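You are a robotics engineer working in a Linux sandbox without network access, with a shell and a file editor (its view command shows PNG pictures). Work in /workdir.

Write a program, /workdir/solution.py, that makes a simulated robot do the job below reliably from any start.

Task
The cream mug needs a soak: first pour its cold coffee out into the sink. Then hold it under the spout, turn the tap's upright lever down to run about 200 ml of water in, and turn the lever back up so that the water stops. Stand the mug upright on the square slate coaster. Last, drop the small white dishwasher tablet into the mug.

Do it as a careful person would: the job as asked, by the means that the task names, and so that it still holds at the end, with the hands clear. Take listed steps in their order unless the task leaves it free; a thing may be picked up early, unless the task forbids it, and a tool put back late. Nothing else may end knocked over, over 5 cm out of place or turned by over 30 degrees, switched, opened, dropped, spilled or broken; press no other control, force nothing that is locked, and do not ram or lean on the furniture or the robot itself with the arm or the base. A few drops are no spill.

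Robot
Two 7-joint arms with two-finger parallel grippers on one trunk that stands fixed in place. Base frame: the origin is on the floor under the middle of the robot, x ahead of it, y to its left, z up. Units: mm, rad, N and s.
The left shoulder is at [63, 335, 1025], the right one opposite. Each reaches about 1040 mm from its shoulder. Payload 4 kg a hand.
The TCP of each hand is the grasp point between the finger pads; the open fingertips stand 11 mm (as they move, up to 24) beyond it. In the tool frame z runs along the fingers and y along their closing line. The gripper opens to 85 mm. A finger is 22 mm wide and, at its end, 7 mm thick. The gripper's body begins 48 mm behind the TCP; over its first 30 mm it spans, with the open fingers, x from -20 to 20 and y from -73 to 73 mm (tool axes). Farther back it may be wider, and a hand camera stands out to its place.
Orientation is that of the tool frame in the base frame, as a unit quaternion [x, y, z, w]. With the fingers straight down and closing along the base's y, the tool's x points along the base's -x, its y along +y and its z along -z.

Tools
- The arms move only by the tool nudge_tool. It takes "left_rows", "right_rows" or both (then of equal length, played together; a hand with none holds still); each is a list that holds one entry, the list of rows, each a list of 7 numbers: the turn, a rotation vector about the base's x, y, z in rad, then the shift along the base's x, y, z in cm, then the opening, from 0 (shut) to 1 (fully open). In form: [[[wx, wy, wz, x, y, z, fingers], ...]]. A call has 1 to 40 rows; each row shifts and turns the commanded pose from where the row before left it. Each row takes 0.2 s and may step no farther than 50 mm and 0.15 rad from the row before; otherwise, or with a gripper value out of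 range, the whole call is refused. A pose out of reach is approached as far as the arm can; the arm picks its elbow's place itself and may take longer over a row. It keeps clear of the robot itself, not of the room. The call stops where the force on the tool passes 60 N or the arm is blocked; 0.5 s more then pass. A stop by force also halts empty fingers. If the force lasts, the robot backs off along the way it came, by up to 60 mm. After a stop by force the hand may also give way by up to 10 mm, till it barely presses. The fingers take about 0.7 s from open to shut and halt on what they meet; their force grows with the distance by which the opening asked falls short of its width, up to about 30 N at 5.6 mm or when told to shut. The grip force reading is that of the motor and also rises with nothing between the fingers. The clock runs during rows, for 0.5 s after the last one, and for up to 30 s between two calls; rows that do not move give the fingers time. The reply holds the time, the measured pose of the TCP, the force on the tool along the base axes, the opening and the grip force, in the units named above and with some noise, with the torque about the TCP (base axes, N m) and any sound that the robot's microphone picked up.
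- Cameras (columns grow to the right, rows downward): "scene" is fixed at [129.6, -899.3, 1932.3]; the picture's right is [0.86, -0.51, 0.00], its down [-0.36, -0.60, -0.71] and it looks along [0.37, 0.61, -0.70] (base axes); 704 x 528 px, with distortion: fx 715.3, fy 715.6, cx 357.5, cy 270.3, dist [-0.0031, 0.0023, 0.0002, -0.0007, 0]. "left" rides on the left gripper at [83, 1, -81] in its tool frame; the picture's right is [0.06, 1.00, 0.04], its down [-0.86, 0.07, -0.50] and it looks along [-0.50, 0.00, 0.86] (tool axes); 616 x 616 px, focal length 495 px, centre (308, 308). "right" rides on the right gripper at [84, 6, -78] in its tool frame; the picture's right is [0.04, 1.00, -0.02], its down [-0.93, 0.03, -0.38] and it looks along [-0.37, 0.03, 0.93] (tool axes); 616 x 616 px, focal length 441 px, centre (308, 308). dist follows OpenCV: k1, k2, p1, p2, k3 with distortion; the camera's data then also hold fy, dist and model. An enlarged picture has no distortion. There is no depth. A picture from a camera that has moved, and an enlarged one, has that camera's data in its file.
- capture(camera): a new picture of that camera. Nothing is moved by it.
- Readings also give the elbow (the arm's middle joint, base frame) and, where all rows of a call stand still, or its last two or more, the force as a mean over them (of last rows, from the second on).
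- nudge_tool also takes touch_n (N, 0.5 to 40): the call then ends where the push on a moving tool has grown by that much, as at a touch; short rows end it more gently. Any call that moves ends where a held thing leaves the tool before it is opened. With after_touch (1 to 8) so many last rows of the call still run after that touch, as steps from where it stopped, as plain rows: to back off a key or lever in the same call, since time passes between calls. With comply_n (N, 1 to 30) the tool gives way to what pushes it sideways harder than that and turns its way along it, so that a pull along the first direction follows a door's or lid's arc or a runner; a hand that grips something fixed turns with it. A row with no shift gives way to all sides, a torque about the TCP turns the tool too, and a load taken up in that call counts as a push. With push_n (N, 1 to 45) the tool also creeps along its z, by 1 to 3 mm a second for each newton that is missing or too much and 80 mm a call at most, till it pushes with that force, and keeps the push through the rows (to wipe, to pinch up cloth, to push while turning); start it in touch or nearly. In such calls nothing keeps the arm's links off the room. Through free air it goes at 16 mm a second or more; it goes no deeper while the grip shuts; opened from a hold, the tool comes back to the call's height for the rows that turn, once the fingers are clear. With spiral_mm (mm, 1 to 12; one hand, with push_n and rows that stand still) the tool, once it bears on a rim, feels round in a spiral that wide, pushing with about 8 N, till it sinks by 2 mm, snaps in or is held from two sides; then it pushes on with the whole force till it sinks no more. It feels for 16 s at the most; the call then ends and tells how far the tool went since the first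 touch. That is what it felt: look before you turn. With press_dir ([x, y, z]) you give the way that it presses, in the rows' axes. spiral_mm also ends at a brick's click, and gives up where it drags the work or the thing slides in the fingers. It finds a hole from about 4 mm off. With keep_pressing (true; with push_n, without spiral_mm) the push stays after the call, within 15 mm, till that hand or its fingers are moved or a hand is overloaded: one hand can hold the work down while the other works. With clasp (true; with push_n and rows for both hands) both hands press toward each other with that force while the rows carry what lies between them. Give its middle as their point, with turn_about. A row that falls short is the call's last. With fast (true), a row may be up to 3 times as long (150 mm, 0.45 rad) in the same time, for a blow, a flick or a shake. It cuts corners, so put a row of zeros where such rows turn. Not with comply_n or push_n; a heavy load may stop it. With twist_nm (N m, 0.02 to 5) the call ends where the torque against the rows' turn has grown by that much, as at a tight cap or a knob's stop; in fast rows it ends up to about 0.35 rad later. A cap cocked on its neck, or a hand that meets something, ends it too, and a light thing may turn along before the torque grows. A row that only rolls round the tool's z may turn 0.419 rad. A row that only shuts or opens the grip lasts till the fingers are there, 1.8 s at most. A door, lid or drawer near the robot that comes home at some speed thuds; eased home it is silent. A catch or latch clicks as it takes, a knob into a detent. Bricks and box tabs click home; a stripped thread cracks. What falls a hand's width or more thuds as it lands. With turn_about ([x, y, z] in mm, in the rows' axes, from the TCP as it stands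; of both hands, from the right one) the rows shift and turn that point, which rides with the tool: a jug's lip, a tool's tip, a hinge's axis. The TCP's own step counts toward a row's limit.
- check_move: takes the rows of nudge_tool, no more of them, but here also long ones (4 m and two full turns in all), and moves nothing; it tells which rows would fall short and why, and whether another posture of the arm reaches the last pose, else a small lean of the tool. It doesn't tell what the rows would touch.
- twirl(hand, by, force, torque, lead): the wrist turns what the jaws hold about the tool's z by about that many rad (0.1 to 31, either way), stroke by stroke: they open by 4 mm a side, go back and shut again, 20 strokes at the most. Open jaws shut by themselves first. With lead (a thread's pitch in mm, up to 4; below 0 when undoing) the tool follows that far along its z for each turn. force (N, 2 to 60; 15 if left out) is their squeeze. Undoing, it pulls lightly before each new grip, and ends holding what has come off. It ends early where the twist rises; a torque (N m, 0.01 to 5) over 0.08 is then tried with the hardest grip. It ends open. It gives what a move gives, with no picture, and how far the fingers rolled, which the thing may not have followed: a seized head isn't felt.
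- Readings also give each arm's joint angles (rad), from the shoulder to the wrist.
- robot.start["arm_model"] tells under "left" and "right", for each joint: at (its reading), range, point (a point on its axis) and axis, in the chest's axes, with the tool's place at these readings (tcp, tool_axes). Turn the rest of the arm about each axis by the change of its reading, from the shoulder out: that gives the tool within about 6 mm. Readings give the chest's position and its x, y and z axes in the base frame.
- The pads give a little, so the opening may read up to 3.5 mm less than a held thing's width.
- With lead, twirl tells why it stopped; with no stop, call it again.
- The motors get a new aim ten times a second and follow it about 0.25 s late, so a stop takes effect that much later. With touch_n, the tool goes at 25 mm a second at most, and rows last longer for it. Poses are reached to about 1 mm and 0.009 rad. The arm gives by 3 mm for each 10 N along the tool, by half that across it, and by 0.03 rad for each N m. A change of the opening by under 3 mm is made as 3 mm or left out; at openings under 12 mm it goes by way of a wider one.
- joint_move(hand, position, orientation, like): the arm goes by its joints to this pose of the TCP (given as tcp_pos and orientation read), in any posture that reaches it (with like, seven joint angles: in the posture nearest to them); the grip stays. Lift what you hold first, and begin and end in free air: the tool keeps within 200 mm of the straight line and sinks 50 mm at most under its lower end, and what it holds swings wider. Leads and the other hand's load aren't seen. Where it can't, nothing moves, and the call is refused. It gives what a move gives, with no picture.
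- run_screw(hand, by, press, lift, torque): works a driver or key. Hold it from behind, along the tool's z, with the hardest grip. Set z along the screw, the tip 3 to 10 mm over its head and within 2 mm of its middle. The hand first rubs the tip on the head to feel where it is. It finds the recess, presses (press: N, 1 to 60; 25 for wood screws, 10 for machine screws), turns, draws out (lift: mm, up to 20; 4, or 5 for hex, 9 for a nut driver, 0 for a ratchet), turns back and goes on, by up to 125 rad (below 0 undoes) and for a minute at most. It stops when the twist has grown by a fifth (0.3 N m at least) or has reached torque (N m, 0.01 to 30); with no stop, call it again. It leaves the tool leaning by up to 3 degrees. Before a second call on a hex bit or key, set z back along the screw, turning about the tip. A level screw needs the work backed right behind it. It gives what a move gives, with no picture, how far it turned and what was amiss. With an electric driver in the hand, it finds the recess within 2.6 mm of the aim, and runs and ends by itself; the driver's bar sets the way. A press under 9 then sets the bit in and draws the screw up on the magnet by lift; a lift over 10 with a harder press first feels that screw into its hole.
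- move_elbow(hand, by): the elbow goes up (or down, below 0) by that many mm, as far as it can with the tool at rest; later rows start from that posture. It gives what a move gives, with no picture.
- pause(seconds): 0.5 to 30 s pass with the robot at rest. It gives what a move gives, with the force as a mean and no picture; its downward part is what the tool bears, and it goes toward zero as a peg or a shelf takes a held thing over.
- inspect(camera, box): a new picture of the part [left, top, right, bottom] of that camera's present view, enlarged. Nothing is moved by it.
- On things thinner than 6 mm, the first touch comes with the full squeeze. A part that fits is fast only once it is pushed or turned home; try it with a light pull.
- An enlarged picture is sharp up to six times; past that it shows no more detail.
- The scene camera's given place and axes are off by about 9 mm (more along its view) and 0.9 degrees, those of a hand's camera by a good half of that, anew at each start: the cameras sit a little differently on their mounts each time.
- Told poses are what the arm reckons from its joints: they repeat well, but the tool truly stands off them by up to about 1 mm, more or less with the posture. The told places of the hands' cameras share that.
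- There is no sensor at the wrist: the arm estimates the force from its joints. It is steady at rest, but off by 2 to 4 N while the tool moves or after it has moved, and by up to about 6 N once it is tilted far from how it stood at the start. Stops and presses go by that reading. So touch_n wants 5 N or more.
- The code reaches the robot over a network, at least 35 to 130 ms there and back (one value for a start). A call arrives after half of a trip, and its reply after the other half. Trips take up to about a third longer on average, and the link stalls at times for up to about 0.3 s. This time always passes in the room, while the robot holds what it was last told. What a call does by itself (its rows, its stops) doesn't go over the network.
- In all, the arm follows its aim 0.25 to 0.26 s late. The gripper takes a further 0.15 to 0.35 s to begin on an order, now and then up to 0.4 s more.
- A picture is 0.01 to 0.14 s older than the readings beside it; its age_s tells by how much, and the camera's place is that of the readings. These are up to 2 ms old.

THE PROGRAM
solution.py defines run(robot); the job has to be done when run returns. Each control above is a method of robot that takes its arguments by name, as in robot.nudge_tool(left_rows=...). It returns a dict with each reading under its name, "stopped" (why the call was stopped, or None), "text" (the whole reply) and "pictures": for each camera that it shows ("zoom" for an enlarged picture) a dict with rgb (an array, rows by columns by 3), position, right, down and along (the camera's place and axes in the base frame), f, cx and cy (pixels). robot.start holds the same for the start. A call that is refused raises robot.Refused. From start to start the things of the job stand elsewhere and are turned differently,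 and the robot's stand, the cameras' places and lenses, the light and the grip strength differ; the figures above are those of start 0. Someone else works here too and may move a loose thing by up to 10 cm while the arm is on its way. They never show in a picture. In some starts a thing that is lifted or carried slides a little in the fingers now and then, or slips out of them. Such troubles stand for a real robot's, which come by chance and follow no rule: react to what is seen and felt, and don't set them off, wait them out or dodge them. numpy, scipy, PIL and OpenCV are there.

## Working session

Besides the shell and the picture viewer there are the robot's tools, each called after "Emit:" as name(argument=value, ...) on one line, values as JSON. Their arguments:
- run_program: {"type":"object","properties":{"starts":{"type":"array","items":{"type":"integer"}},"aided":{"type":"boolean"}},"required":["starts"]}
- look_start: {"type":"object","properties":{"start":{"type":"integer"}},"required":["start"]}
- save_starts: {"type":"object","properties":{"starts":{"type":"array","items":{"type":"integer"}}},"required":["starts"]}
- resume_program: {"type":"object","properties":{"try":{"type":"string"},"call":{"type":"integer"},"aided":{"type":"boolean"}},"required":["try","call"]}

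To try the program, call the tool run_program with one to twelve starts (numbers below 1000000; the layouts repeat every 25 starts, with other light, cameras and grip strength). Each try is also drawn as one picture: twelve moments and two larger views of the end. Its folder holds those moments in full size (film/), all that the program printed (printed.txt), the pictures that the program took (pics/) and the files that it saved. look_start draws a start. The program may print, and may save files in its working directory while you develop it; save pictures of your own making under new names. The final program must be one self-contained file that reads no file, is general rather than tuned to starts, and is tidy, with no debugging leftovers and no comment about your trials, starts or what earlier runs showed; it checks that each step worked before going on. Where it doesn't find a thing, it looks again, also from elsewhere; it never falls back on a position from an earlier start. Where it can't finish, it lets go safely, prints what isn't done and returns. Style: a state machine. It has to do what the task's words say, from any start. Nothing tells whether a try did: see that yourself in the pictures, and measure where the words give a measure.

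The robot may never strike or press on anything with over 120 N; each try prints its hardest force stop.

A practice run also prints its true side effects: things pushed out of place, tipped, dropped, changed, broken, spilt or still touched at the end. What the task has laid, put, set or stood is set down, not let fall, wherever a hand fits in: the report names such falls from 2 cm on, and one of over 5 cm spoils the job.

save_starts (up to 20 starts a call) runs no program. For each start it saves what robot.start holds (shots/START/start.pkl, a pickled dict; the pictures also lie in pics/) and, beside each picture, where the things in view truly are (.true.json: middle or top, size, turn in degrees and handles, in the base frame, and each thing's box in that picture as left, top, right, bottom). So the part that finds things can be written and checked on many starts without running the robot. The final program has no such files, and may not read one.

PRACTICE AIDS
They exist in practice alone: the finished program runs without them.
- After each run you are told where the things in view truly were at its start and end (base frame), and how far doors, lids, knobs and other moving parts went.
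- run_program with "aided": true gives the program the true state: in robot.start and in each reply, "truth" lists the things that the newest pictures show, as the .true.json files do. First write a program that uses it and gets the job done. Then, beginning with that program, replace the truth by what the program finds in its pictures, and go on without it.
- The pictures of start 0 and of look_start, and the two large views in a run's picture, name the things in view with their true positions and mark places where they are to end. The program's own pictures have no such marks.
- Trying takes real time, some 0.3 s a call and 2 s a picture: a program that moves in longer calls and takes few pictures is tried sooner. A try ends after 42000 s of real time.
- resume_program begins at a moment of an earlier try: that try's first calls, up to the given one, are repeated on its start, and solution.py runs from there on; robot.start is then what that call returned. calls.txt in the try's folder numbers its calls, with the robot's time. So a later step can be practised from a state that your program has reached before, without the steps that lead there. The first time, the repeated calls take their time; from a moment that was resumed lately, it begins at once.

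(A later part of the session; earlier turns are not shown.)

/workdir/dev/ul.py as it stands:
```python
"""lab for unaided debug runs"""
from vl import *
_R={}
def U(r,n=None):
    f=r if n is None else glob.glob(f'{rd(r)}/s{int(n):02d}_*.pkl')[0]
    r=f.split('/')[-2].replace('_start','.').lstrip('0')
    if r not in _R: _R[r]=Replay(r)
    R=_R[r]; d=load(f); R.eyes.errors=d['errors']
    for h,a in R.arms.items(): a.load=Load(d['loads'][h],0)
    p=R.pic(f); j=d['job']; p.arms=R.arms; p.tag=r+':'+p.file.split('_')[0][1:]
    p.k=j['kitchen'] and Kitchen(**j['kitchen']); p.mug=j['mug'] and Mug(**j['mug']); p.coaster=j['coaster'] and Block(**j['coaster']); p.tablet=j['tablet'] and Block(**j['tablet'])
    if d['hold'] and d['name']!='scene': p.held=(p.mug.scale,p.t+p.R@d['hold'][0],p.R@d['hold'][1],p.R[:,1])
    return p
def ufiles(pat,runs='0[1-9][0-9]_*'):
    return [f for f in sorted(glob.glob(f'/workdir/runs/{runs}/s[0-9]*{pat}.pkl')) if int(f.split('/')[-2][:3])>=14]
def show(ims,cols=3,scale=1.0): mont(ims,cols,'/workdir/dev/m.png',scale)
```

View /workdir/dev/m.png

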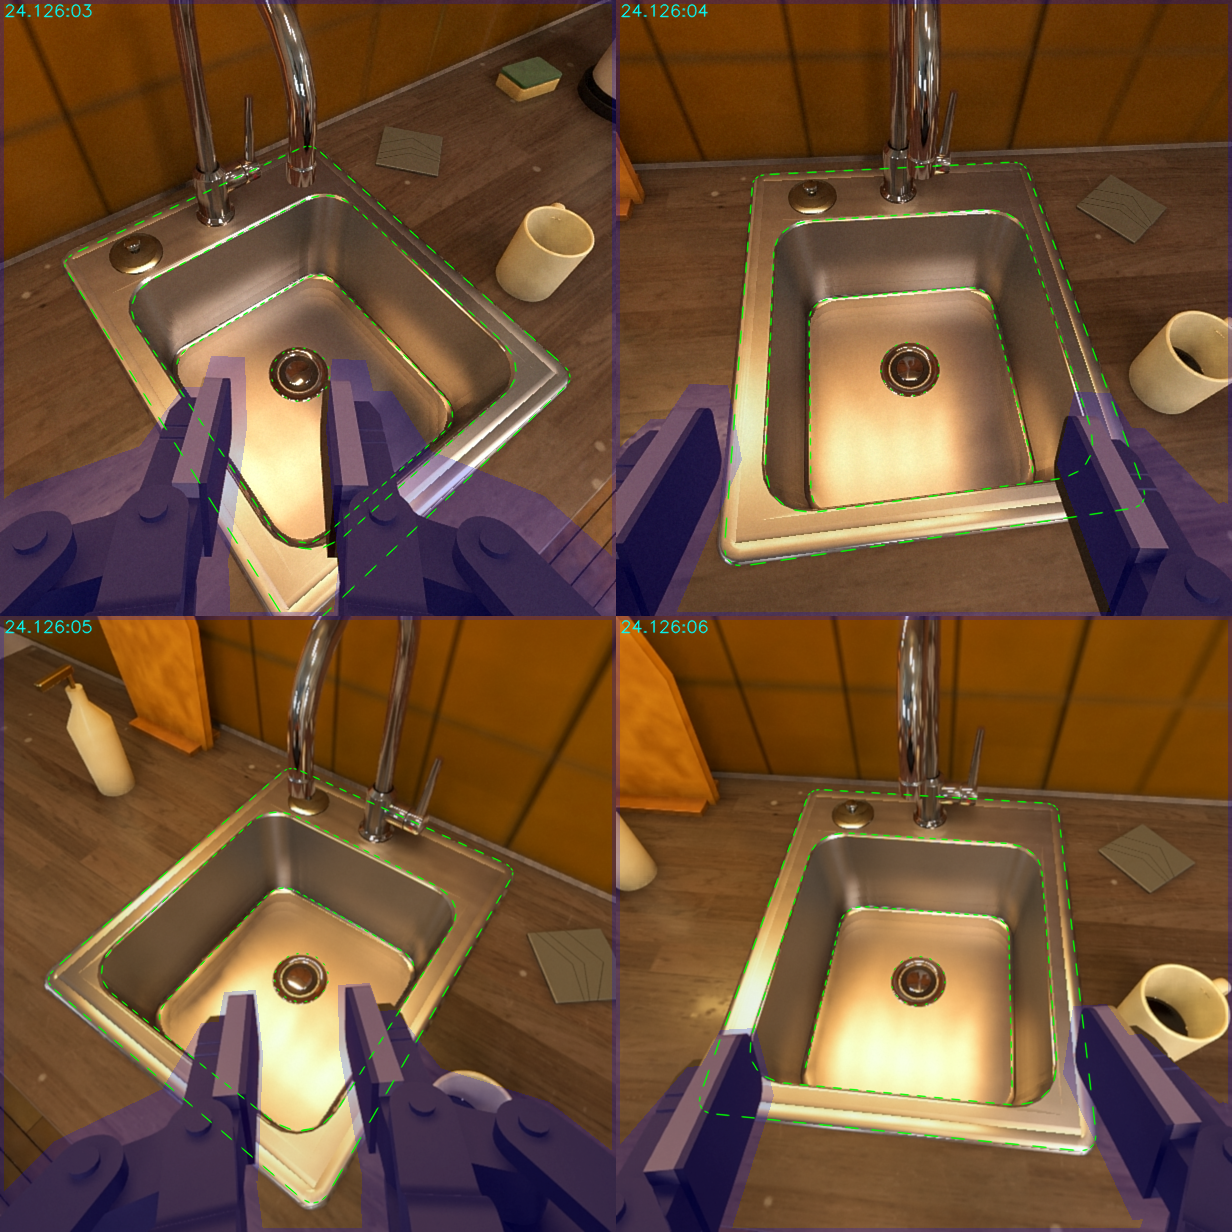

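```bash
cd /workdir/dev && wc -l p*.py && cat k1.py && grep -n "def \|^class " p3_vision.py
```

```text
   236 p1_base.py
   422 p2_arm.py
    48 p3_stub.py
   700 p3_vision.py
   241 p4_plan.py
   901 p5_job.py
     0 p6_stub.py
    30 p7_debug.py
    26 p8_vdebug.py
    15 pk.py
  2619 total
from ul import *
import ul
def survey(r,ret=False):
    R=Replay(r); fs=sorted(glob.glob(f'{rd(r)}/s*survey-look_at.pkl'))[-4:]
    rough=Kitchen(**load(fs[0])['job']['kitchen']); ps=[R.pic(f) for f in fs]
    k=R.eyes.measure_kitchen(ps,rough); T=tk(truth(int(r.split('.')[1])%25))
    print(r,'err',((k.origin-T.origin)@T.axes),f'yaw {(k.yaw-T.yaw)/DEG:.1f} scale {100*(k.scale-T.scale):.1f}%  true top-909s {T.top-909*T.scale:.0f} lever',(k.point(Kitchen.LEVER_GRIP)-T.point(Kitchen.LEVER_GRIP))@T.axes,'mrad',*[1000*R.eyes.errors[h][3:] for h in HANDS],flush=True)
    if ret: return R,ps,k,T
if __name__=='__main__':
    runs={}
    for d in sorted(glob.glob('/workdir/runs/0[12]*')):
        n,s=d.split('/')[-1].split('_start')
        if int(n)>=14 and len(glob.glob(d+'/s*survey-look_at.pkl'))>=4: runs[s]=f'{int(n)}.{s}'
    for r in list(runs.values())[int(sys.argv[1])::2]: survey(r)
5:class Picture:
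9:    def __init__(self, data, camera="scene"):
28:    def correct(self, error):
32:    def project(self, points):
36:    def cast(self, pixels, height):
42:    def index(self, pixels):
46:    def sees(self, points):
49:    def without(self, bodies, free=None):
60:    def sample(image, pixels):
65:    def tone(self, points):
70:    def strokes(self, outline):
76:    def slack(self, length, points):
80:    def edge_map(self, slack):
97:    def match(self, outlines, slack):
103:    def nearest_edges(self, outline, reach):
118:def plainness(matches, least=0.5):
123:def median(values, axis=0):
128:def fit(pictures, outline, guess, spread, reaches=(6, 4, 2.5, 2), start=None):
136:        def misses(step):
151:def path_strokes(corners, parts=1):
158:def ring_strokes(count):
163:def tube_strokes(middle, radius, picture):
173:def hide(outline, hidden):
180:class Mount:
186:def fingertip(opening):
191:def pad_outline(opening):
201:def finger_bodies(opening):
213:def rounded_strokes(front, back, half_width, radius, height):
228:def sink_outline(kitchen, picture):
235:def peaks(scores, count, size):
241:def find_sink(picture):
243:    def kitchen_at(values):
267:class Eyes:
271:    def __init__(self, link, arms):
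279:    def snap(self, camera):
294:    def as_seen(outline, picture, error):
299:    def pad_error(self, pictures):
307:    def measure_kitchen(self, pictures, guess):
312:        def kitchen_at(values):
315:        def outline(values, picture):
332:    def align_scene(self, picture, seen, kitchen):
344:def search_grid(kitchen, near, cell, level=0.0):
353:def is_open_worktop(kitchen, points):
359:def evidence(pictures, outline, middles, cell):
372:def behind_mug(points, foot, scale, picture):
380:def lip_outline(rims, axes, scale, picture, count):
388:def mug_outline(feet, scale, picture, count=40):
398:def mug_bodies(mug):
404:def mug_tone(mug, picture):
408:def find_handle(pictures, mug, trust):
423:def find_mug(pictures, kitchen, near=None):
447:class Inside:
455:def level_outline(rim, axes, scale, heights, picture):
465:class Mouth:
469:    def __init__(self, picture, scale, rim, axis, across):
474:    def place(self, shifts, tilts):
477:    def lip(self, values, _=None):
480:    def level(self, values, heights):
483:    def lip_score(self, lips, slack):
486:    def level_scores(self, values):
489:    def search(self, ranges, tilts):
497:    def tilted(self, values, tilt):
503:    def slipped(self):
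515:    def inside(self, values, spread, reaches):
537:def look_into_standing(picture, mug):
543:def look_into_held(picture, scale, rim, axis, across):
549:def box_outline(tops, yaws, size, picture, parts):
563:def fit_box(pictures, grid, yaws, size, cell, count):
574:def surest(found, least):
579:def find_coaster(pictures, kitchen, near=None):
596:def find_tablet(pictures, kitchen, near=None):
600:    def glow(feet):
617:def holds_tablet(picture, mug):
632:def post_bodies(posts, kitchen):
637:def find_kettle(pictures, kitchen):
650:def find_clutter(pictures, kitchen):
671:def lever_rods(kitchen, angles):
678:def find_lever(pictures, kitchen, most_angle):
690:def lever_turn(before, after, kitchen):
692:    def pattern(picture, angles):
```

```bash
cd /workdir/dev && sed -n 1,345p p3_vision.py
```

```text
# -------------------------------------------------------------------------------------- vision
# Things are found by their outlines. An outline is an array (..., n, 2, 3) of short strokes in
# the base frame; a stroke that is hidden from the camera is NaN.

class Picture:
    """A picture without distortion, its camera, and its edges."""
    DIRECTIONS = 12

    def __init__(self, data, camera="scene"):
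        self.camera, self.pads = camera, None
        self.position = np.array(data["position"], float)
        self.axes = np.column_stack([data["right"], data["down"], data["along"]])
        self.focal, self.centre = np.array([data["f"], data.get("fy", data["f"])]), np.array([data["cx"], data["cy"]])
        self.rgb = np.ascontiguousarray(data["rgb"])
        if data.get("dist") is not None:
            lens = np.vstack([np.column_stack([np.diag(self.focal), self.centre]), UP])
            self.rgb = cv2.undistort(self.rgb, lens, np.array(data["dist"], float))
        self.size = np.array(self.rgb.shape[1::-1])
        self.free = self.whole = np.pad(np.ones(self.size[::-1] - 8, np.uint8), 4)
        # Log brightness and two colour contrasts, so that an edge counts alike in light and shade.
        mix = np.array([[0.35, 1.6, 0.45], [0.5, -1.6, 0.45], [0.15, 0, -0.9]], np.float32)
        self.tones = cv2.GaussianBlur(np.log(self.rgb.astype(np.float32) + 20) @ mix, (0, 0), 0.8)
        self.tones[..., 1:] = cv2.GaussianBlur(self.tones[..., 1:], (0, 0), 0.9)
        self.slopes = [cv2.Sobel(self.tones, -1, *order, scale=1 / 8) for order in ((1, 0), (0, 1))]
        self.grain = max(float(np.percentile(np.hypot(*map(norm, self.slopes))[::3, ::3], 40)), 0.004)
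        self.edge_maps = {}

    def correct(self, error):
        """Shifts and turns the camera, along and about its own axes."""
        self.position, self.axes = self.position + self.axes @ error[:3], self.axes @ rotation(error[3:])

    def project(self, points):
        local = (points - self.position) @ self.axes
        return local[..., :2] / np.maximum(local[..., 2:], 1) * self.focal + self.centre - 0.5

    def cast(self, pixels, height):
        """Where the rays through these pixels meet a level."""
        slants = (pixels + 0.5 - self.centre) / self.focal
        rays = slants @ self.axes[:, :2].T + self.axes[:, 2]
        return self.position + rays * (height - self.position[2]) / np.minimum(rays[..., 2:], -1e-3)

    def index(self, pixels):
        whole = np.clip(np.nan_to_num(pixels) + 0.5, 0, self.size - 1).astype(np.int32)
        return whole[..., 1], whole[..., 0]

    def sees(self, points):
        return self.free[self.index(self.project(points))] > 0

    def without(self, bodies, free=None):
        """The same picture, less what lies behind these bodies; a body is a set of points that enclose it."""
        rest = copy.copy(self)
        rest.free = (self.free if free is None else free).copy()
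        for points in bodies:
            if np.min((points - self.position) @ self.axes[:, 2]) > 3:
                corners = np.clip(self.project(points), -9000, 9000).reshape(-1, 2).astype(np.int32)
                cv2.fillConvexPoly(rest.free, cv2.convexHull(corners), 0)
        return rest

    @staticmethod
    def sample(image, pixels):
        places = np.nan_to_num(pixels).astype(np.float32).reshape(len(pixels), -1, 2)
        values = cv2.remap(image, places, None, cv2.INTER_LINEAR, borderMode=cv2.BORDER_REPLICATE)
        return values.reshape(pixels.shape[:-1] + (3,))

    def tone(self, points):
        """The tones at any array of points; NaN where they are out of view."""
        index = self.index(self.project(points))
        return np.where(self.free[index][..., None] > 0, self.tones[index], np.nan)

    def strokes(self, outline):
        """Each stroke's middle and normal in the picture, and whether it is in view."""
        ends = self.project(outline)
        middles, along = ends.mean(-2), np.nan_to_num(unit(ends[..., 1, :] - ends[..., 0, :]))
        return middles, along[..., ::-1] * (1, -1), self.free[self.index(middles)] > 0

    def slack(self, length, points):
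        """The number of pixels, from 1 to 5, that this length spans at these points."""
        return int(np.clip(round(length * self.focal[0] / np.median(norm(points - self.position))), 1, 5))

    def edge_map(self, slack):
        """For each direction and pixel, from 0 to 255, how plainly such an edge lies within so many pixels."""
        if not self.edge_maps:
            self.edge_maps[0], (y, x) = [], np.mgrid[-4:5, -4:5]
            for angle in np.arange(self.DIRECTIONS) * np.pi / self.DIRECTIONS:
                c, s = float(np.cos(angle)), float(np.sin(angle))
                streak = np.exp(-(x * c + y * s) ** 2 / 0.6 - (y * c - x * s) ** 2 / 14)
                across, along = (norm(cv2.filter2D(a * self.slopes[0] + b * self.slopes[1], -1, streak / streak.sum()))
                                 for a, b in ((c, s), (-s, c)))
                edge = np.maximum(across - 1.5 * along - 0.5 * self.grain, 0)
                self.edge_maps[0].append(np.rint(255 * edge / (edge + 2 * self.grain)).astype(np.uint8))
        if slack not in self.edge_maps:
            self.edge_maps[slack] = np.array([
                cv2.GaussianBlur(cv2.dilate(edge, np.ones((2 * slack - 1,) * 2)), (0, 0), slack / 2)
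                for edge in self.edge_maps[0]])
        return self.edge_maps[slack]

    def match(self, outlines, slack):
        """How plainly the picture shows each stroke, from 0 to 1; NaN for those out of view."""
        middles, normals, seen = self.strokes(outlines)
        direction = np.rint(azimuth_of(normals) * self.DIRECTIONS / np.pi).astype(int) % self.DIRECTIONS
        return np.where(seen, self.edge_map(slack)[(direction, *self.index(middles))] / 255, np.nan)

    def nearest_edges(self, outline, reach):
        """For each stroke: the edge that it most likely belongs to, its normal, and the trust in it."""
        middles, normals, seen = self.strokes(outline)
        offsets = np.arange(-reach - 1, reach + 1.1, 0.25)
        along = np.arange(-2, 3)[:, None] * (normals[:, ::-1] * (1, -1))[:, None, None]
        places = middles[:, None, None] + offsets[:, None, None] * normals[:, None, None] + along
        edge = norm(sum(self.sample(slope, places).mean(2) * normals[:, i, None, None]
                        for i, slope in enumerate(self.slopes)))
        edge = ndimage.gaussian_filter1d(edge, 2, axis=1)
        peaks = (edge == ndimage.maximum_filter1d(edge, 5, axis=1)) & (np.abs(offsets) <= reach)
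        trust = peaks * edge ** 2 / (edge ** 2 + (2 * self.grain) ** 2)
        pick = np.argmax(trust * edge ** 0.3 * np.exp(-(offsets / reach) ** 2), 1)
        return middles + offsets[pick, None] * normals, normals, seen * trust[np.arange(len(pick)), pick]


def plainness(matches, least=0.5):
    """The mean of the strokes' matches; it is less where under the given share of them is in view."""
    return np.nansum(matches, -1) / np.maximum(np.isfinite(matches).sum(-1), least * matches.shape[-1])


def median(values, axis=0):
    """The median of the values that are in view; NaN if none is."""
    return np.ma.filled(np.ma.median(np.ma.masked_invalid(values), axis), np.nan)


def fit(pictures, outline, guess, spread, reaches=(6, 4, 2.5, 2), start=None):
    """The values that lay outline(values, picture) on the edges; the spread is how far each may be off its guess."""
    guess, spread = np.array(guess, float), np.array(spread, float)
    change = 0 * guess if start is None else (start - guess) / spread
    for reach in reaches:
        found = [picture.nearest_edges(outline(guess + spread * change, picture), reach) for picture in pictures]
        edges, normals, trust = map(np.concatenate, zip(*found))

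        def misses(step):
            middles = [picture.strokes(outline(guess + spread * (change + step), picture))[0] for picture in pictures]
            return ((np.concatenate(middles) - edges) * normals).sum(1)

        miss = misses(0)
        slopes = np.column_stack([(misses(step) - miss) / 0.01 for step in 0.01 * np.eye(len(guess))])
        usable = np.isfinite(slopes).all(1)
        miss, slopes, trust, step = miss[usable], slopes[usable], trust[usable], 0 * change
        for tolerance in np.geomspace(reach, 0.3 * reach, 6):
            weighted = slopes.T * trust / (1 + ((miss + slopes @ step) / tolerance) ** 2) ** 2
            step = -np.linalg.solve(weighted @ slopes + 2 * np.eye(len(guess)), weighted @ miss + 2 * change)
        change += step
    return guess + spread * change


def path_strokes(corners, parts=1):
    """Strokes along a line through the corners (..., k, 3), so many to each side."""
    start, side = corners[..., :-1, None, None, :], np.diff(corners, axis=-2)[..., None, None, :]
    shares = (np.arange(parts)[:, None] + (0.25, 0.75)) / parts
    return (start + side * shares[..., None]).reshape(corners.shape[:-2] + (-1, 2, 3))


def ring_strokes(count):
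    """Strokes round the unit circle about the z axis."""
    return heading(2 * np.pi / count * (np.arange(count)[:, None] + (-0.1, 0.1)))


def tube_strokes(middle, radius, picture):
    """Both sides of a round bar, as the camera sees them, from strokes along its middle."""
    along = unit(np.diff(middle, axis=-2))
    side = np.cross(along, picture.position - middle)
    nearness = np.minimum(radius / np.maximum(norm(side), 1e-6), 1)[..., None]
    middle = middle + radius * nearness * np.cross(unit(side), along)
    side = radius * np.sqrt(1 - nearness ** 2) * unit(side)
    return np.concatenate([middle + side, middle - side], -3)


def hide(outline, hidden):
    return np.where(hidden[..., None, None], np.nan, outline)


# The hands' own cameras

@dataclass
class Mount:
    """A hand camera's place and axes in the tool frame."""
    position: np.ndarray
    axes: np.ndarray


def fingertip(opening):
    """How far the fingertips stand beyond the TCP."""
    return np.sqrt(57.2 ** 2 - (opening / 2 - 5.6) ** 2) - 32.7


def pad_outline(opening):
    """The edges of the two finger pads, in the tool frame."""
    edges = (((-11, 0.2, -35), (-11, 0.2, -4), 10), ((-7, 0.2, 0), (7, 0.2, 0), 5),
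             ((11, 1.6, -36), (11, 1.6, -4), 10), ((11, 6.7, -36), (11, 6.7, -4), 10),
             ((11, 1.6, -37.5), (11, 6.7, -37.5), 4), ((10.3, 1.6, -2.3), (10.3, 6.7, -2.3), 4))
    pad = np.concatenate([path_strokes(np.array([a, b]), parts) for a, b, parts in edges])
    pad += (0, opening / 2, fingertip(opening))
    return np.concatenate([pad, pad * (1, -1, 1)])


def finger_bodies(opening):
    """Sets of points in the tool frame that enclose the parts of the fingers."""
    half, tip = opening / 2, fingertip(opening)
    pad = [(x, half + y, tip + z) for x in (-12, 12) for y in (-0.8, 8) for z in (1, -39)]
    link = [(x, half + y, tip + z) for x in (-8, 8) for y, z in ((2, -7), (14, -7), (24, -50), (-1, -50))]
    knuckle = [(x, *place) for x in (-20, 20) for place in (
        (half - 1, tip - 42), (half + 10, tip - 38), (half + 30, tip - 50), (72, -90), (4, -90))]
    return [np.array(part) * (1, side, 1) for part in (pad, link, knuckle) for side in (1, -1)]


# The sink

def rounded_strokes(front, back, half_width, radius, height):
    """Strokes round a level rectangle with rounded corners."""
    u, v = np.array([back - radius, front + radius]), half_width - radius
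    arcs = [np.array([*middle, height]) + radius * heading((quarter + np.linspace(0, 1, 4)) * np.pi / 2)
            for quarter, middle in enumerate(((u[0], v), (u[1], v), (u[1], -v), (u[0], -v)))]
    sides = [path_strokes(np.array([arcs[i - 1][-1], arcs[i][0]]), 14) for i in range(4)]
    return np.concatenate([*map(path_strokes, arcs), *sides])


SINK_RIM, SINK_MOUTH = (-224.8, 282.5, 205.1, 17.0, 4.3), (-187.8, 187.8, 171.9, 45.7, 2.6)
SINK_STROKES = np.concatenate([rounded_strokes(*SINK_RIM), rounded_strokes(*SINK_MOUTH),
                               rounded_strokes(-168.5, 168.5, 151.3, 34.7, -164.2),
                               44.8 * ring_strokes(16) + (29.6, 0, -167.3)])


def sink_outline(kitchen, picture):
    middles, camera = SINK_STROKES.mean(1), kitchen.local(picture.position)
    at_mouth = middles - (camera - middles) * middles[:, 2:] / (camera[2] - middles[:, 2:])
    hidden = (middles[:, 2] < 0) & np.any(np.abs(at_mouth[:, :2]) > np.subtract(Kitchen.BOWL_HALF, 8), 1)
    return kitchen.point(hide(SINK_STROKES, hidden))


def peaks(scores, count, size):
    """The indices of the highest local maxima, best first."""
    tops = np.flatnonzero(scores == ndimage.maximum_filter(scores, size))
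    return [np.unravel_index(tops[i], scores.shape) for i, in best(-scores.flat[tops], count)]


def find_sink(picture):
    """The kitchen as well as one picture tells it, or None. It takes the worktop's height to go with its scale."""
    def kitchen_at(values):
        return Kitchen(np.array([*values[:2], Kitchen.HEIGHT * values[3]]), *values[2:4])

    cell, yaws, scales = 6.0, np.arange(-80, 81, 2.5) * DEG, (0.94, 0.97, 1.0, 1.03, 1.06)
    grid = np.stack(np.meshgrid(np.arange(200, 1400, cell), np.arange(-800, 800, cell), Kitchen.HEIGHT, indexing="ij"), -1)
    scores = np.zeros((len(yaws), len(scales)) + grid.shape[:2], np.float32)
    for yaw, score in zip(yaws, scores):
        # Mean edges along lines of either direction, summed over the sides of the rim and the bowl.
        lines = [ndimage.uniform_filter1d(np.nan_to_num(picture.match(
            (grid + np.outer((-3, 3), np.eye(3)[axis])) @ rotation(UP * yaw).T, 2), nan=0.2), 50, axis) for axis in (0, 1)]
        for (i, scale), (front, back, half, _, _) in itertools.product(enumerate(scales), (SINK_RIM, SINK_MOUTH)):
            size = scale * (picture.position[2] - Kitchen.HEIGHT) / (picture.position[2] - Kitchen.HEIGHT * scale)
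            for axis, offset in ((0, front), (0, back), (1, half), (1, -half)):
                score[i] += np.roll(lines[1 - axis], -round(offset * size / cell), axis)
    found = []
    for i, j, u, v in peaks(scores, 6, (7, 5, 7, 7)):
        middle = picture.cast(picture.project(rotation(UP * yaws[i]) @ grid[u, v, 0]), Kitchen.HEIGHT * scales[j])
        kitchen = kitchen_at(fit([picture], lambda values, _: sink_outline(kitchen_at(values), picture),
                                 (*middle[:2], yaws[i], scales[j]), (20, 20, 0.05, 0.03), (6, 4, 3)))
        found.append((plainness(picture.match(sink_outline(kitchen, picture), 2), 0.7), kitchen))
    score, kitchen = max(found, key=lambda pair: pair[0])
    return kitchen if score > 0.47 else None


class Eyes:
    """Takes the pictures. It masks the robot in them and corrects for how each camera sits off its told pose."""
    HAND_SPREAD = (4.5, 4.5, 4.5, 0.005, 0.005, 0.005)

    def __init__(self, link, arms):
        self.link, self.arms = link, arms
        self.errors = {camera: np.zeros(6) for camera in (*HANDS, "scene")}
        self.mounts = {}
        for hand, arm in arms.items():
            picture = Picture(link.call("capture", camera=hand)["pictures"][hand])
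            self.mounts[hand] = Mount((picture.position - arm.tcp) @ arm.axes, arm.axes.T @ picture.axes)

    def snap(self, camera):
        picture = Picture(self.link.call("capture", camera=camera)["pictures"][camera], camera)
        picture.correct(self.errors[camera])
        disc, bodies = heading(np.arange(12) * np.pi / 6) @ picture.axes.T, []
        for hand, arm in self.arms.items():
            if hand == picture.camera:
                picture.pads = arm.tcp + pad_outline(arm.opening) @ arm.axes.T
            else:
                bodies += [ball[:3] + (ball[3] + 8) * disc for ball in arm.present_balls()]
            bodies += [arm.tcp + body @ arm.axes.T for body in finger_bodies(arm.opening)]
            if len(arm.load.balls):
                bodies.append(np.vstack([ball[:3] + ball[3] * disc for ball in placed(arm.pose, arm.load.balls)]))
        return picture.without(bodies)

    @staticmethod
    def as_seen(outline, picture, error):
        """Where the outline seems to be for a camera with this error."""
        local = ((outline - picture.position) @ picture.axes - error[:3]) @ rotation(error[3:])
        return picture.position + local @ picture.axes.T

    def pad_error(self, pictures):
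        """A hand camera's error as far as the sight of its own finger pads tells it."""
        shifts = combinations(np.arange(-13, 13.1, 1), np.arange(-14, 14.1, 1), np.arange(-15, 16, 2.5)).T
        scores = sum(plainness(p.match(p.pads - (shifts @ p.axes.T)[:, None, None], 3)) for p in pictures)
        shift = shifts[np.argmax(scores - 0.0003 * norm(shifts) ** 2)]
        return fit(pictures, lambda error, p: self.as_seen(p.pads, p, error), np.zeros(6), self.HAND_SPREAD,
                   start=np.append(shift, np.zeros(3)))

    def measure_kitchen(self, pictures, guess):
        """Fits the sink and both hand cameras' errors to these pictures; None if they don't show the sink."""
        bare = [picture.without([], picture.whole) for picture in pictures]
        errors = {hand: self.pad_error([p for p in bare if p.camera == hand]) for hand in HANDS}

        def kitchen_at(values):
            return Kitchen(guess.origin + values[:3], guess.yaw + values[3], guess.scale + values[4])

        def outline(values, picture):
            strokes = picture.pads if picture in bare else sink_outline(kitchen_at(values), picture)
            return self.as_seen(strokes, picture, np.reshape(values[5:], (2, 6))[HANDS.index(picture.camera)])

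        tries = combinations(*[np.arange(-56, 57, 8)] * 2, np.arange(-36, 37, 12), (-DEG, DEG), (-0.02, 0, 0.02)).T
        tries[:, 4] += tries[:, 2] / Kitchen.HEIGHT
        outlines = np.array([kitchen_at(values).point(SINK_STROKES[:136:2]) for values in tries])
        scores = sum(plainness(p.match(self.as_seen(outlines, p, errors[p.camera]), 4)) for p in pictures)
        values = fit(pictures + bare, outline, np.zeros(17), (40, 40, 40, 0.05, 0.05, *self.HAND_SPREAD * 2),
                     (8, 5, 3, 2.5, 2, 2), np.concatenate([tries[np.argmax(scores)], *errors.values()]))
        note('kitchen', [round(float(plainness(p.match(outline(values, p), 2), 0.3)), 2) for p in pictures + bare], values) #DBG
        if np.median([plainness(p.match(outline(values, p), 2), 0.3) for p in pictures]) < 0.5:
            return None
        for hand, error in zip(HANDS, values[5:].reshape(2, 6)):
            self.errors[hand] += error
        return kitchen_at(values)

    def align_scene(self, picture, seen, kitchen):
        """Finds the scene camera's error from the kitchen as its picture had it and as it truly is."""
        shift = (kitchen.point(seen.local(picture.position)) - picture.position) @ picture.axes
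        error = fit([picture], lambda values, p: self.as_seen(sink_outline(kitchen, p), p, values), np.zeros(6),
                    2 * np.array(self.HAND_SPREAD), (5, 4, 3, 2, 2),
                    np.append(shift, (kitchen.yaw - seen.yaw) * picture.axes[2]))
        self.errors["scene"] += error
        picture.correct(error)


# Loose things

def search_grid(kitchen, near, cell, level=0.0):
    """Points round the given place, or with none all over the worktop."""
```

```bash
cd /workdir/dev && cat p1_base.py
```

```text
"""Soak the mug: pour its coffee out, run in 200 ml of water, stand it on the coaster, add the tablet.

Units are mm, rad, N and s. A pose is the array (x, y, z, azimuth, pitch, roll) of a TCP in the
base frame: the fingers point along the azimuth and dip by the pitch, and with no roll the hand
camera is on top. The job itself is the state machine in class Job, at the end of the file.
"""
import copy
import itertools
import time
from contextlib import suppress
from dataclasses import dataclass, replace
from enum import Enum, auto

import cv2
import numpy as np
from scipy import ndimage
from scipy.spatial.transform import Rotation

DEG = np.pi / 180
UP = np.array([0.0, 0.0, 1.0])
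HANDS = ("left", "right")
FULL_OPENING = 85.0


class Setback(Exception):
    """A step did not work as planned."""
    weight = 1      # how much of the job's patience it uses up


class NoWay(Setback):
    """No clear path was found."""


class Lost(Setback):
    """A search from all sides did not find a thing."""
    weight = 4


# ---------------------------------------------------------------------------------- geometry

def norm(v):
    return np.sqrt(np.einsum("...i,...i", v, v))


def unit(v):
    return v / np.maximum(norm(v), 1e-9)[..., None]


def wrap(angle):
    return (angle + np.pi) % (2 * np.pi) - np.pi


def rotation(vector):
    return cv2.Rodrigues(np.asarray(vector, float))[0]


def turn_between(axes_from, axes_to):
    return Rotation.from_matrix(axes_to @ np.swapaxes(axes_from, -1, -2)).as_rotvec()


def heading(azimuth):
    return np.stack([np.cos(azimuth), np.sin(azimuth), np.zeros_like(azimuth)], -1)


def azimuth_of(v):
    return np.arctan2(v[..., 1], v[..., 0])


def combinations(*values):
    """Every combination of the given values, as one array for each argument."""
    return np.array(list(itertools.product(*values)), float).T


def make_pose(position, azimuth, pitch, roll=0.0):
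    position = np.asarray(position, float)
    return np.stack(np.broadcast_arrays(*np.moveaxis(position, -1, 0), azimuth, pitch, roll), -1)


def tool_axes(pose):
    """The tool's x, y and z axes as the columns of a matrix."""
    ahead, pitch, roll = heading(pose[..., 3]), pose[..., 4:5], pose[..., 5:6]
    z = ahead * np.cos(pitch) - UP * np.sin(pitch)
    x = ahead * np.sin(pitch) + UP * np.cos(pitch)
    y = np.cross(z, x)
    return np.stack([x * np.cos(roll) + y * np.sin(roll), y * np.cos(roll) - x * np.sin(roll), z], -1)


def moved(pose, shift=0.0, back=0.0, roll=0.0):
    """The pose shifted in the base frame, drawn back along the fingers and rolled about them."""
    pose = np.array(pose, float)
    pose[..., :3] += shift - back * tool_axes(pose)[..., 2]
    pose[..., 5] += roll
    return pose


def from_tool(pose, points):
    return pose[..., None, :3] + points @ np.swapaxes(tool_axes(pose), -1, -2)


def box_distance(points, low, high):
    outside = np.maximum(np.asarray(low) - points, points - np.asarray(high))
    return norm(np.maximum(outside, 0)) + np.minimum(outside.max(-1), 0)


def post_distance(points, top, radius):
    """Distance to an upright cylinder, given by the middle of its top."""
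    side, above = norm(points[..., :2] - top[:2]) - radius, points[..., 2] - top[2]
    return np.hypot(np.maximum(side, 0), np.maximum(above, 0)) + np.minimum(np.maximum(side, above), 0)


def ball_gap(balls, others):
    """The least gap between two sets of balls (x, y, z, radius)."""
    a, b = balls[..., :, None, :], others[..., None, :, :]
    return (norm(a[..., :3] - b[..., :3]) - a[..., 3] - b[..., 3]).min((-1, -2))


# ------------------------------------------------------------------------------ the workplace

@dataclass
class Kitchen:
    """The sink's frame: from the bowl's middle at worktop height, u to the wall, v to the left.

    The constants are the proportions of the fittings at scale 1; place, turn and scale are measured.
    """
    origin: np.ndarray
    yaw: float
    scale: float

    HEIGHT, FRONT, WALL = 909.0, -318.0, 310.0
    BOWL_HALF, BOWL_CORNER, BOWL_DEPTH = (185.0, 168.0), 45.0, 170.0
    OUTLET = (43.0, 0.0, 211.0)
    COLUMN_U, ARCH_Z, TUBE = 233.0, 256.0, 12.0
    LEVER_PIVOT, LEVER_GRIP = (233.0, -64.5, 53.0), (233.0, -64.5, 146.0)
    LEVER_ROD = ((233.0, -62.3, 76.0), (233.0, -65.7, 158.0))
    FIXED_BOXES = (
        ((-60, -3000, 520), (400, 3000, 2000)),     # wall cupboards
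        ((-365, -3000, -2000), (400, 3000, -260)),  # fronts
        ((-365, -3000, -260), (-300, 3000, -50)),   # their handles
        ((100, 290, 0), (400, 3000, 420)),          # soap and board
        ((-230, 620, 0), (400, 3000, 200)),         # pot
        ((-170, -3000, 0), (400, -900, 240)),       # toaster
        ((210, -80, 0), (256, 160, 75)),            # tap body and plug
    )

    @property
    def top(self):
        return self.origin[2]

    @property
    def axes(self):
        return rotation(UP * self.yaw)

    def point(self, uvz):
        return self.origin + self.scale * np.asarray(uvz, float) @ self.axes.T

    def local(self, points):
        return (points - self.origin) @ self.axes / self.scale

    def clearance(self, points):
        """Distance from the points to the furniture and the tap (without its lever)."""
        p = self.local(points)
        u, v, z = np.moveaxis(p, -1, 0)
        core = np.array(self.BOWL_HALF) - self.BOWL_CORNER
        in_bowl = self.BOWL_CORNER - box_distance(p[..., :2], -core, core)
        aside = np.maximum(np.maximum(in_bowl + 0.08 * np.minimum(z, 0), self.FRONT - u), 0)
        worktop = np.where(aside > 0, np.hypot(aside, np.maximum(z, 0)), z)
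        bend = (self.COLUMN_U - self.OUTLET[0]) / 2
        across = u - self.OUTLET[0] - bend
        ring = np.hypot(across, np.maximum(z - self.ARCH_Z, 0)) - bend
        under = np.where(across < 0, np.maximum(self.OUTLET[2] - z, 0), 0)
        gaps = [worktop, z + self.BOWL_DEPTH, self.WALL - u, np.sqrt(ring ** 2 + v ** 2 + under ** 2) - self.TUBE]
        gaps += [box_distance(p, low, high) for low, high in self.FIXED_BOXES]
        return self.scale * np.min(gaps, 0)


@dataclass
class Mug:
    foot: np.ndarray    # middle of its underside
    handle: float       # azimuth
    scale: float

    RADIUS, BORE, HEIGHT, FLOOR = 39.0, 34.8, 95.0, 5.5
    LIP, BEAD = 38.15, 2.1      # the lip is a ring of this radius and half thickness
    HANDLE = ((44, 76), (56, 78), (67, 71), (72, 56), (67, 40), (56, 28), (45, 22))   # out from the axis, up

    @property
    def rim(self):
        return self.foot + UP * self.HEIGHT * self.scale

    @property
    def radius(self):
        return self.RADIUS * self.scale

    def handle_points(self, azimuth):
        """The handle's middle line, from the foot, for any array of azimuths."""
        out, up = self.scale * np.array(self.HANDLE, float).T
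        return heading(np.asarray(azimuth))[..., None, :] * out[:, None] + UP * up[:, None]

    def posts(self):
        return [(self.rim, self.radius), (self.rim + self.scale * (60 * heading(self.handle) - 10 * UP), 18.0)]


@dataclass
class Block:
    """A box that lies flat on the worktop."""
    top: np.ndarray     # middle of its upper face
    yaw: float          # azimuth of its first side
    size: np.ndarray

    def posts(self):
        return [(self.top, norm(self.size[:2]) / 2)]


COASTER_SIZE = np.array([98.0, 98.0, 6.0])
TABLET_SIZE = np.array([26.0, 36.0, 16.0])


@dataclass
class Obstacles:
    kitchen: Kitchen
    posts: list                 # loose things, as upright cylinders (top, radius)
    balls: np.ndarray = None    # the other arm
    margin: float = 28.0        # what paths are to keep from them all

    def trimmed(self, by):
        """The same, with so much taken off the low posts all round."""
        return replace(self, posts=[(top - by * UP, radius - by) if top[2] < self.kitchen.top + 50 else (top, radius)
                                    for top, radius in self.posts])

    def gap(self, balls):
        points = balls[..., :3]
        gaps = [self.kitchen.clearance(points)] + [post_distance(points, *post) for post in self.posts]
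        gap = (np.min(gaps, 0) - balls[..., 3]).min(-1)
        return gap if self.balls is None else np.minimum(gap, ball_gap(balls, self.balls))
```

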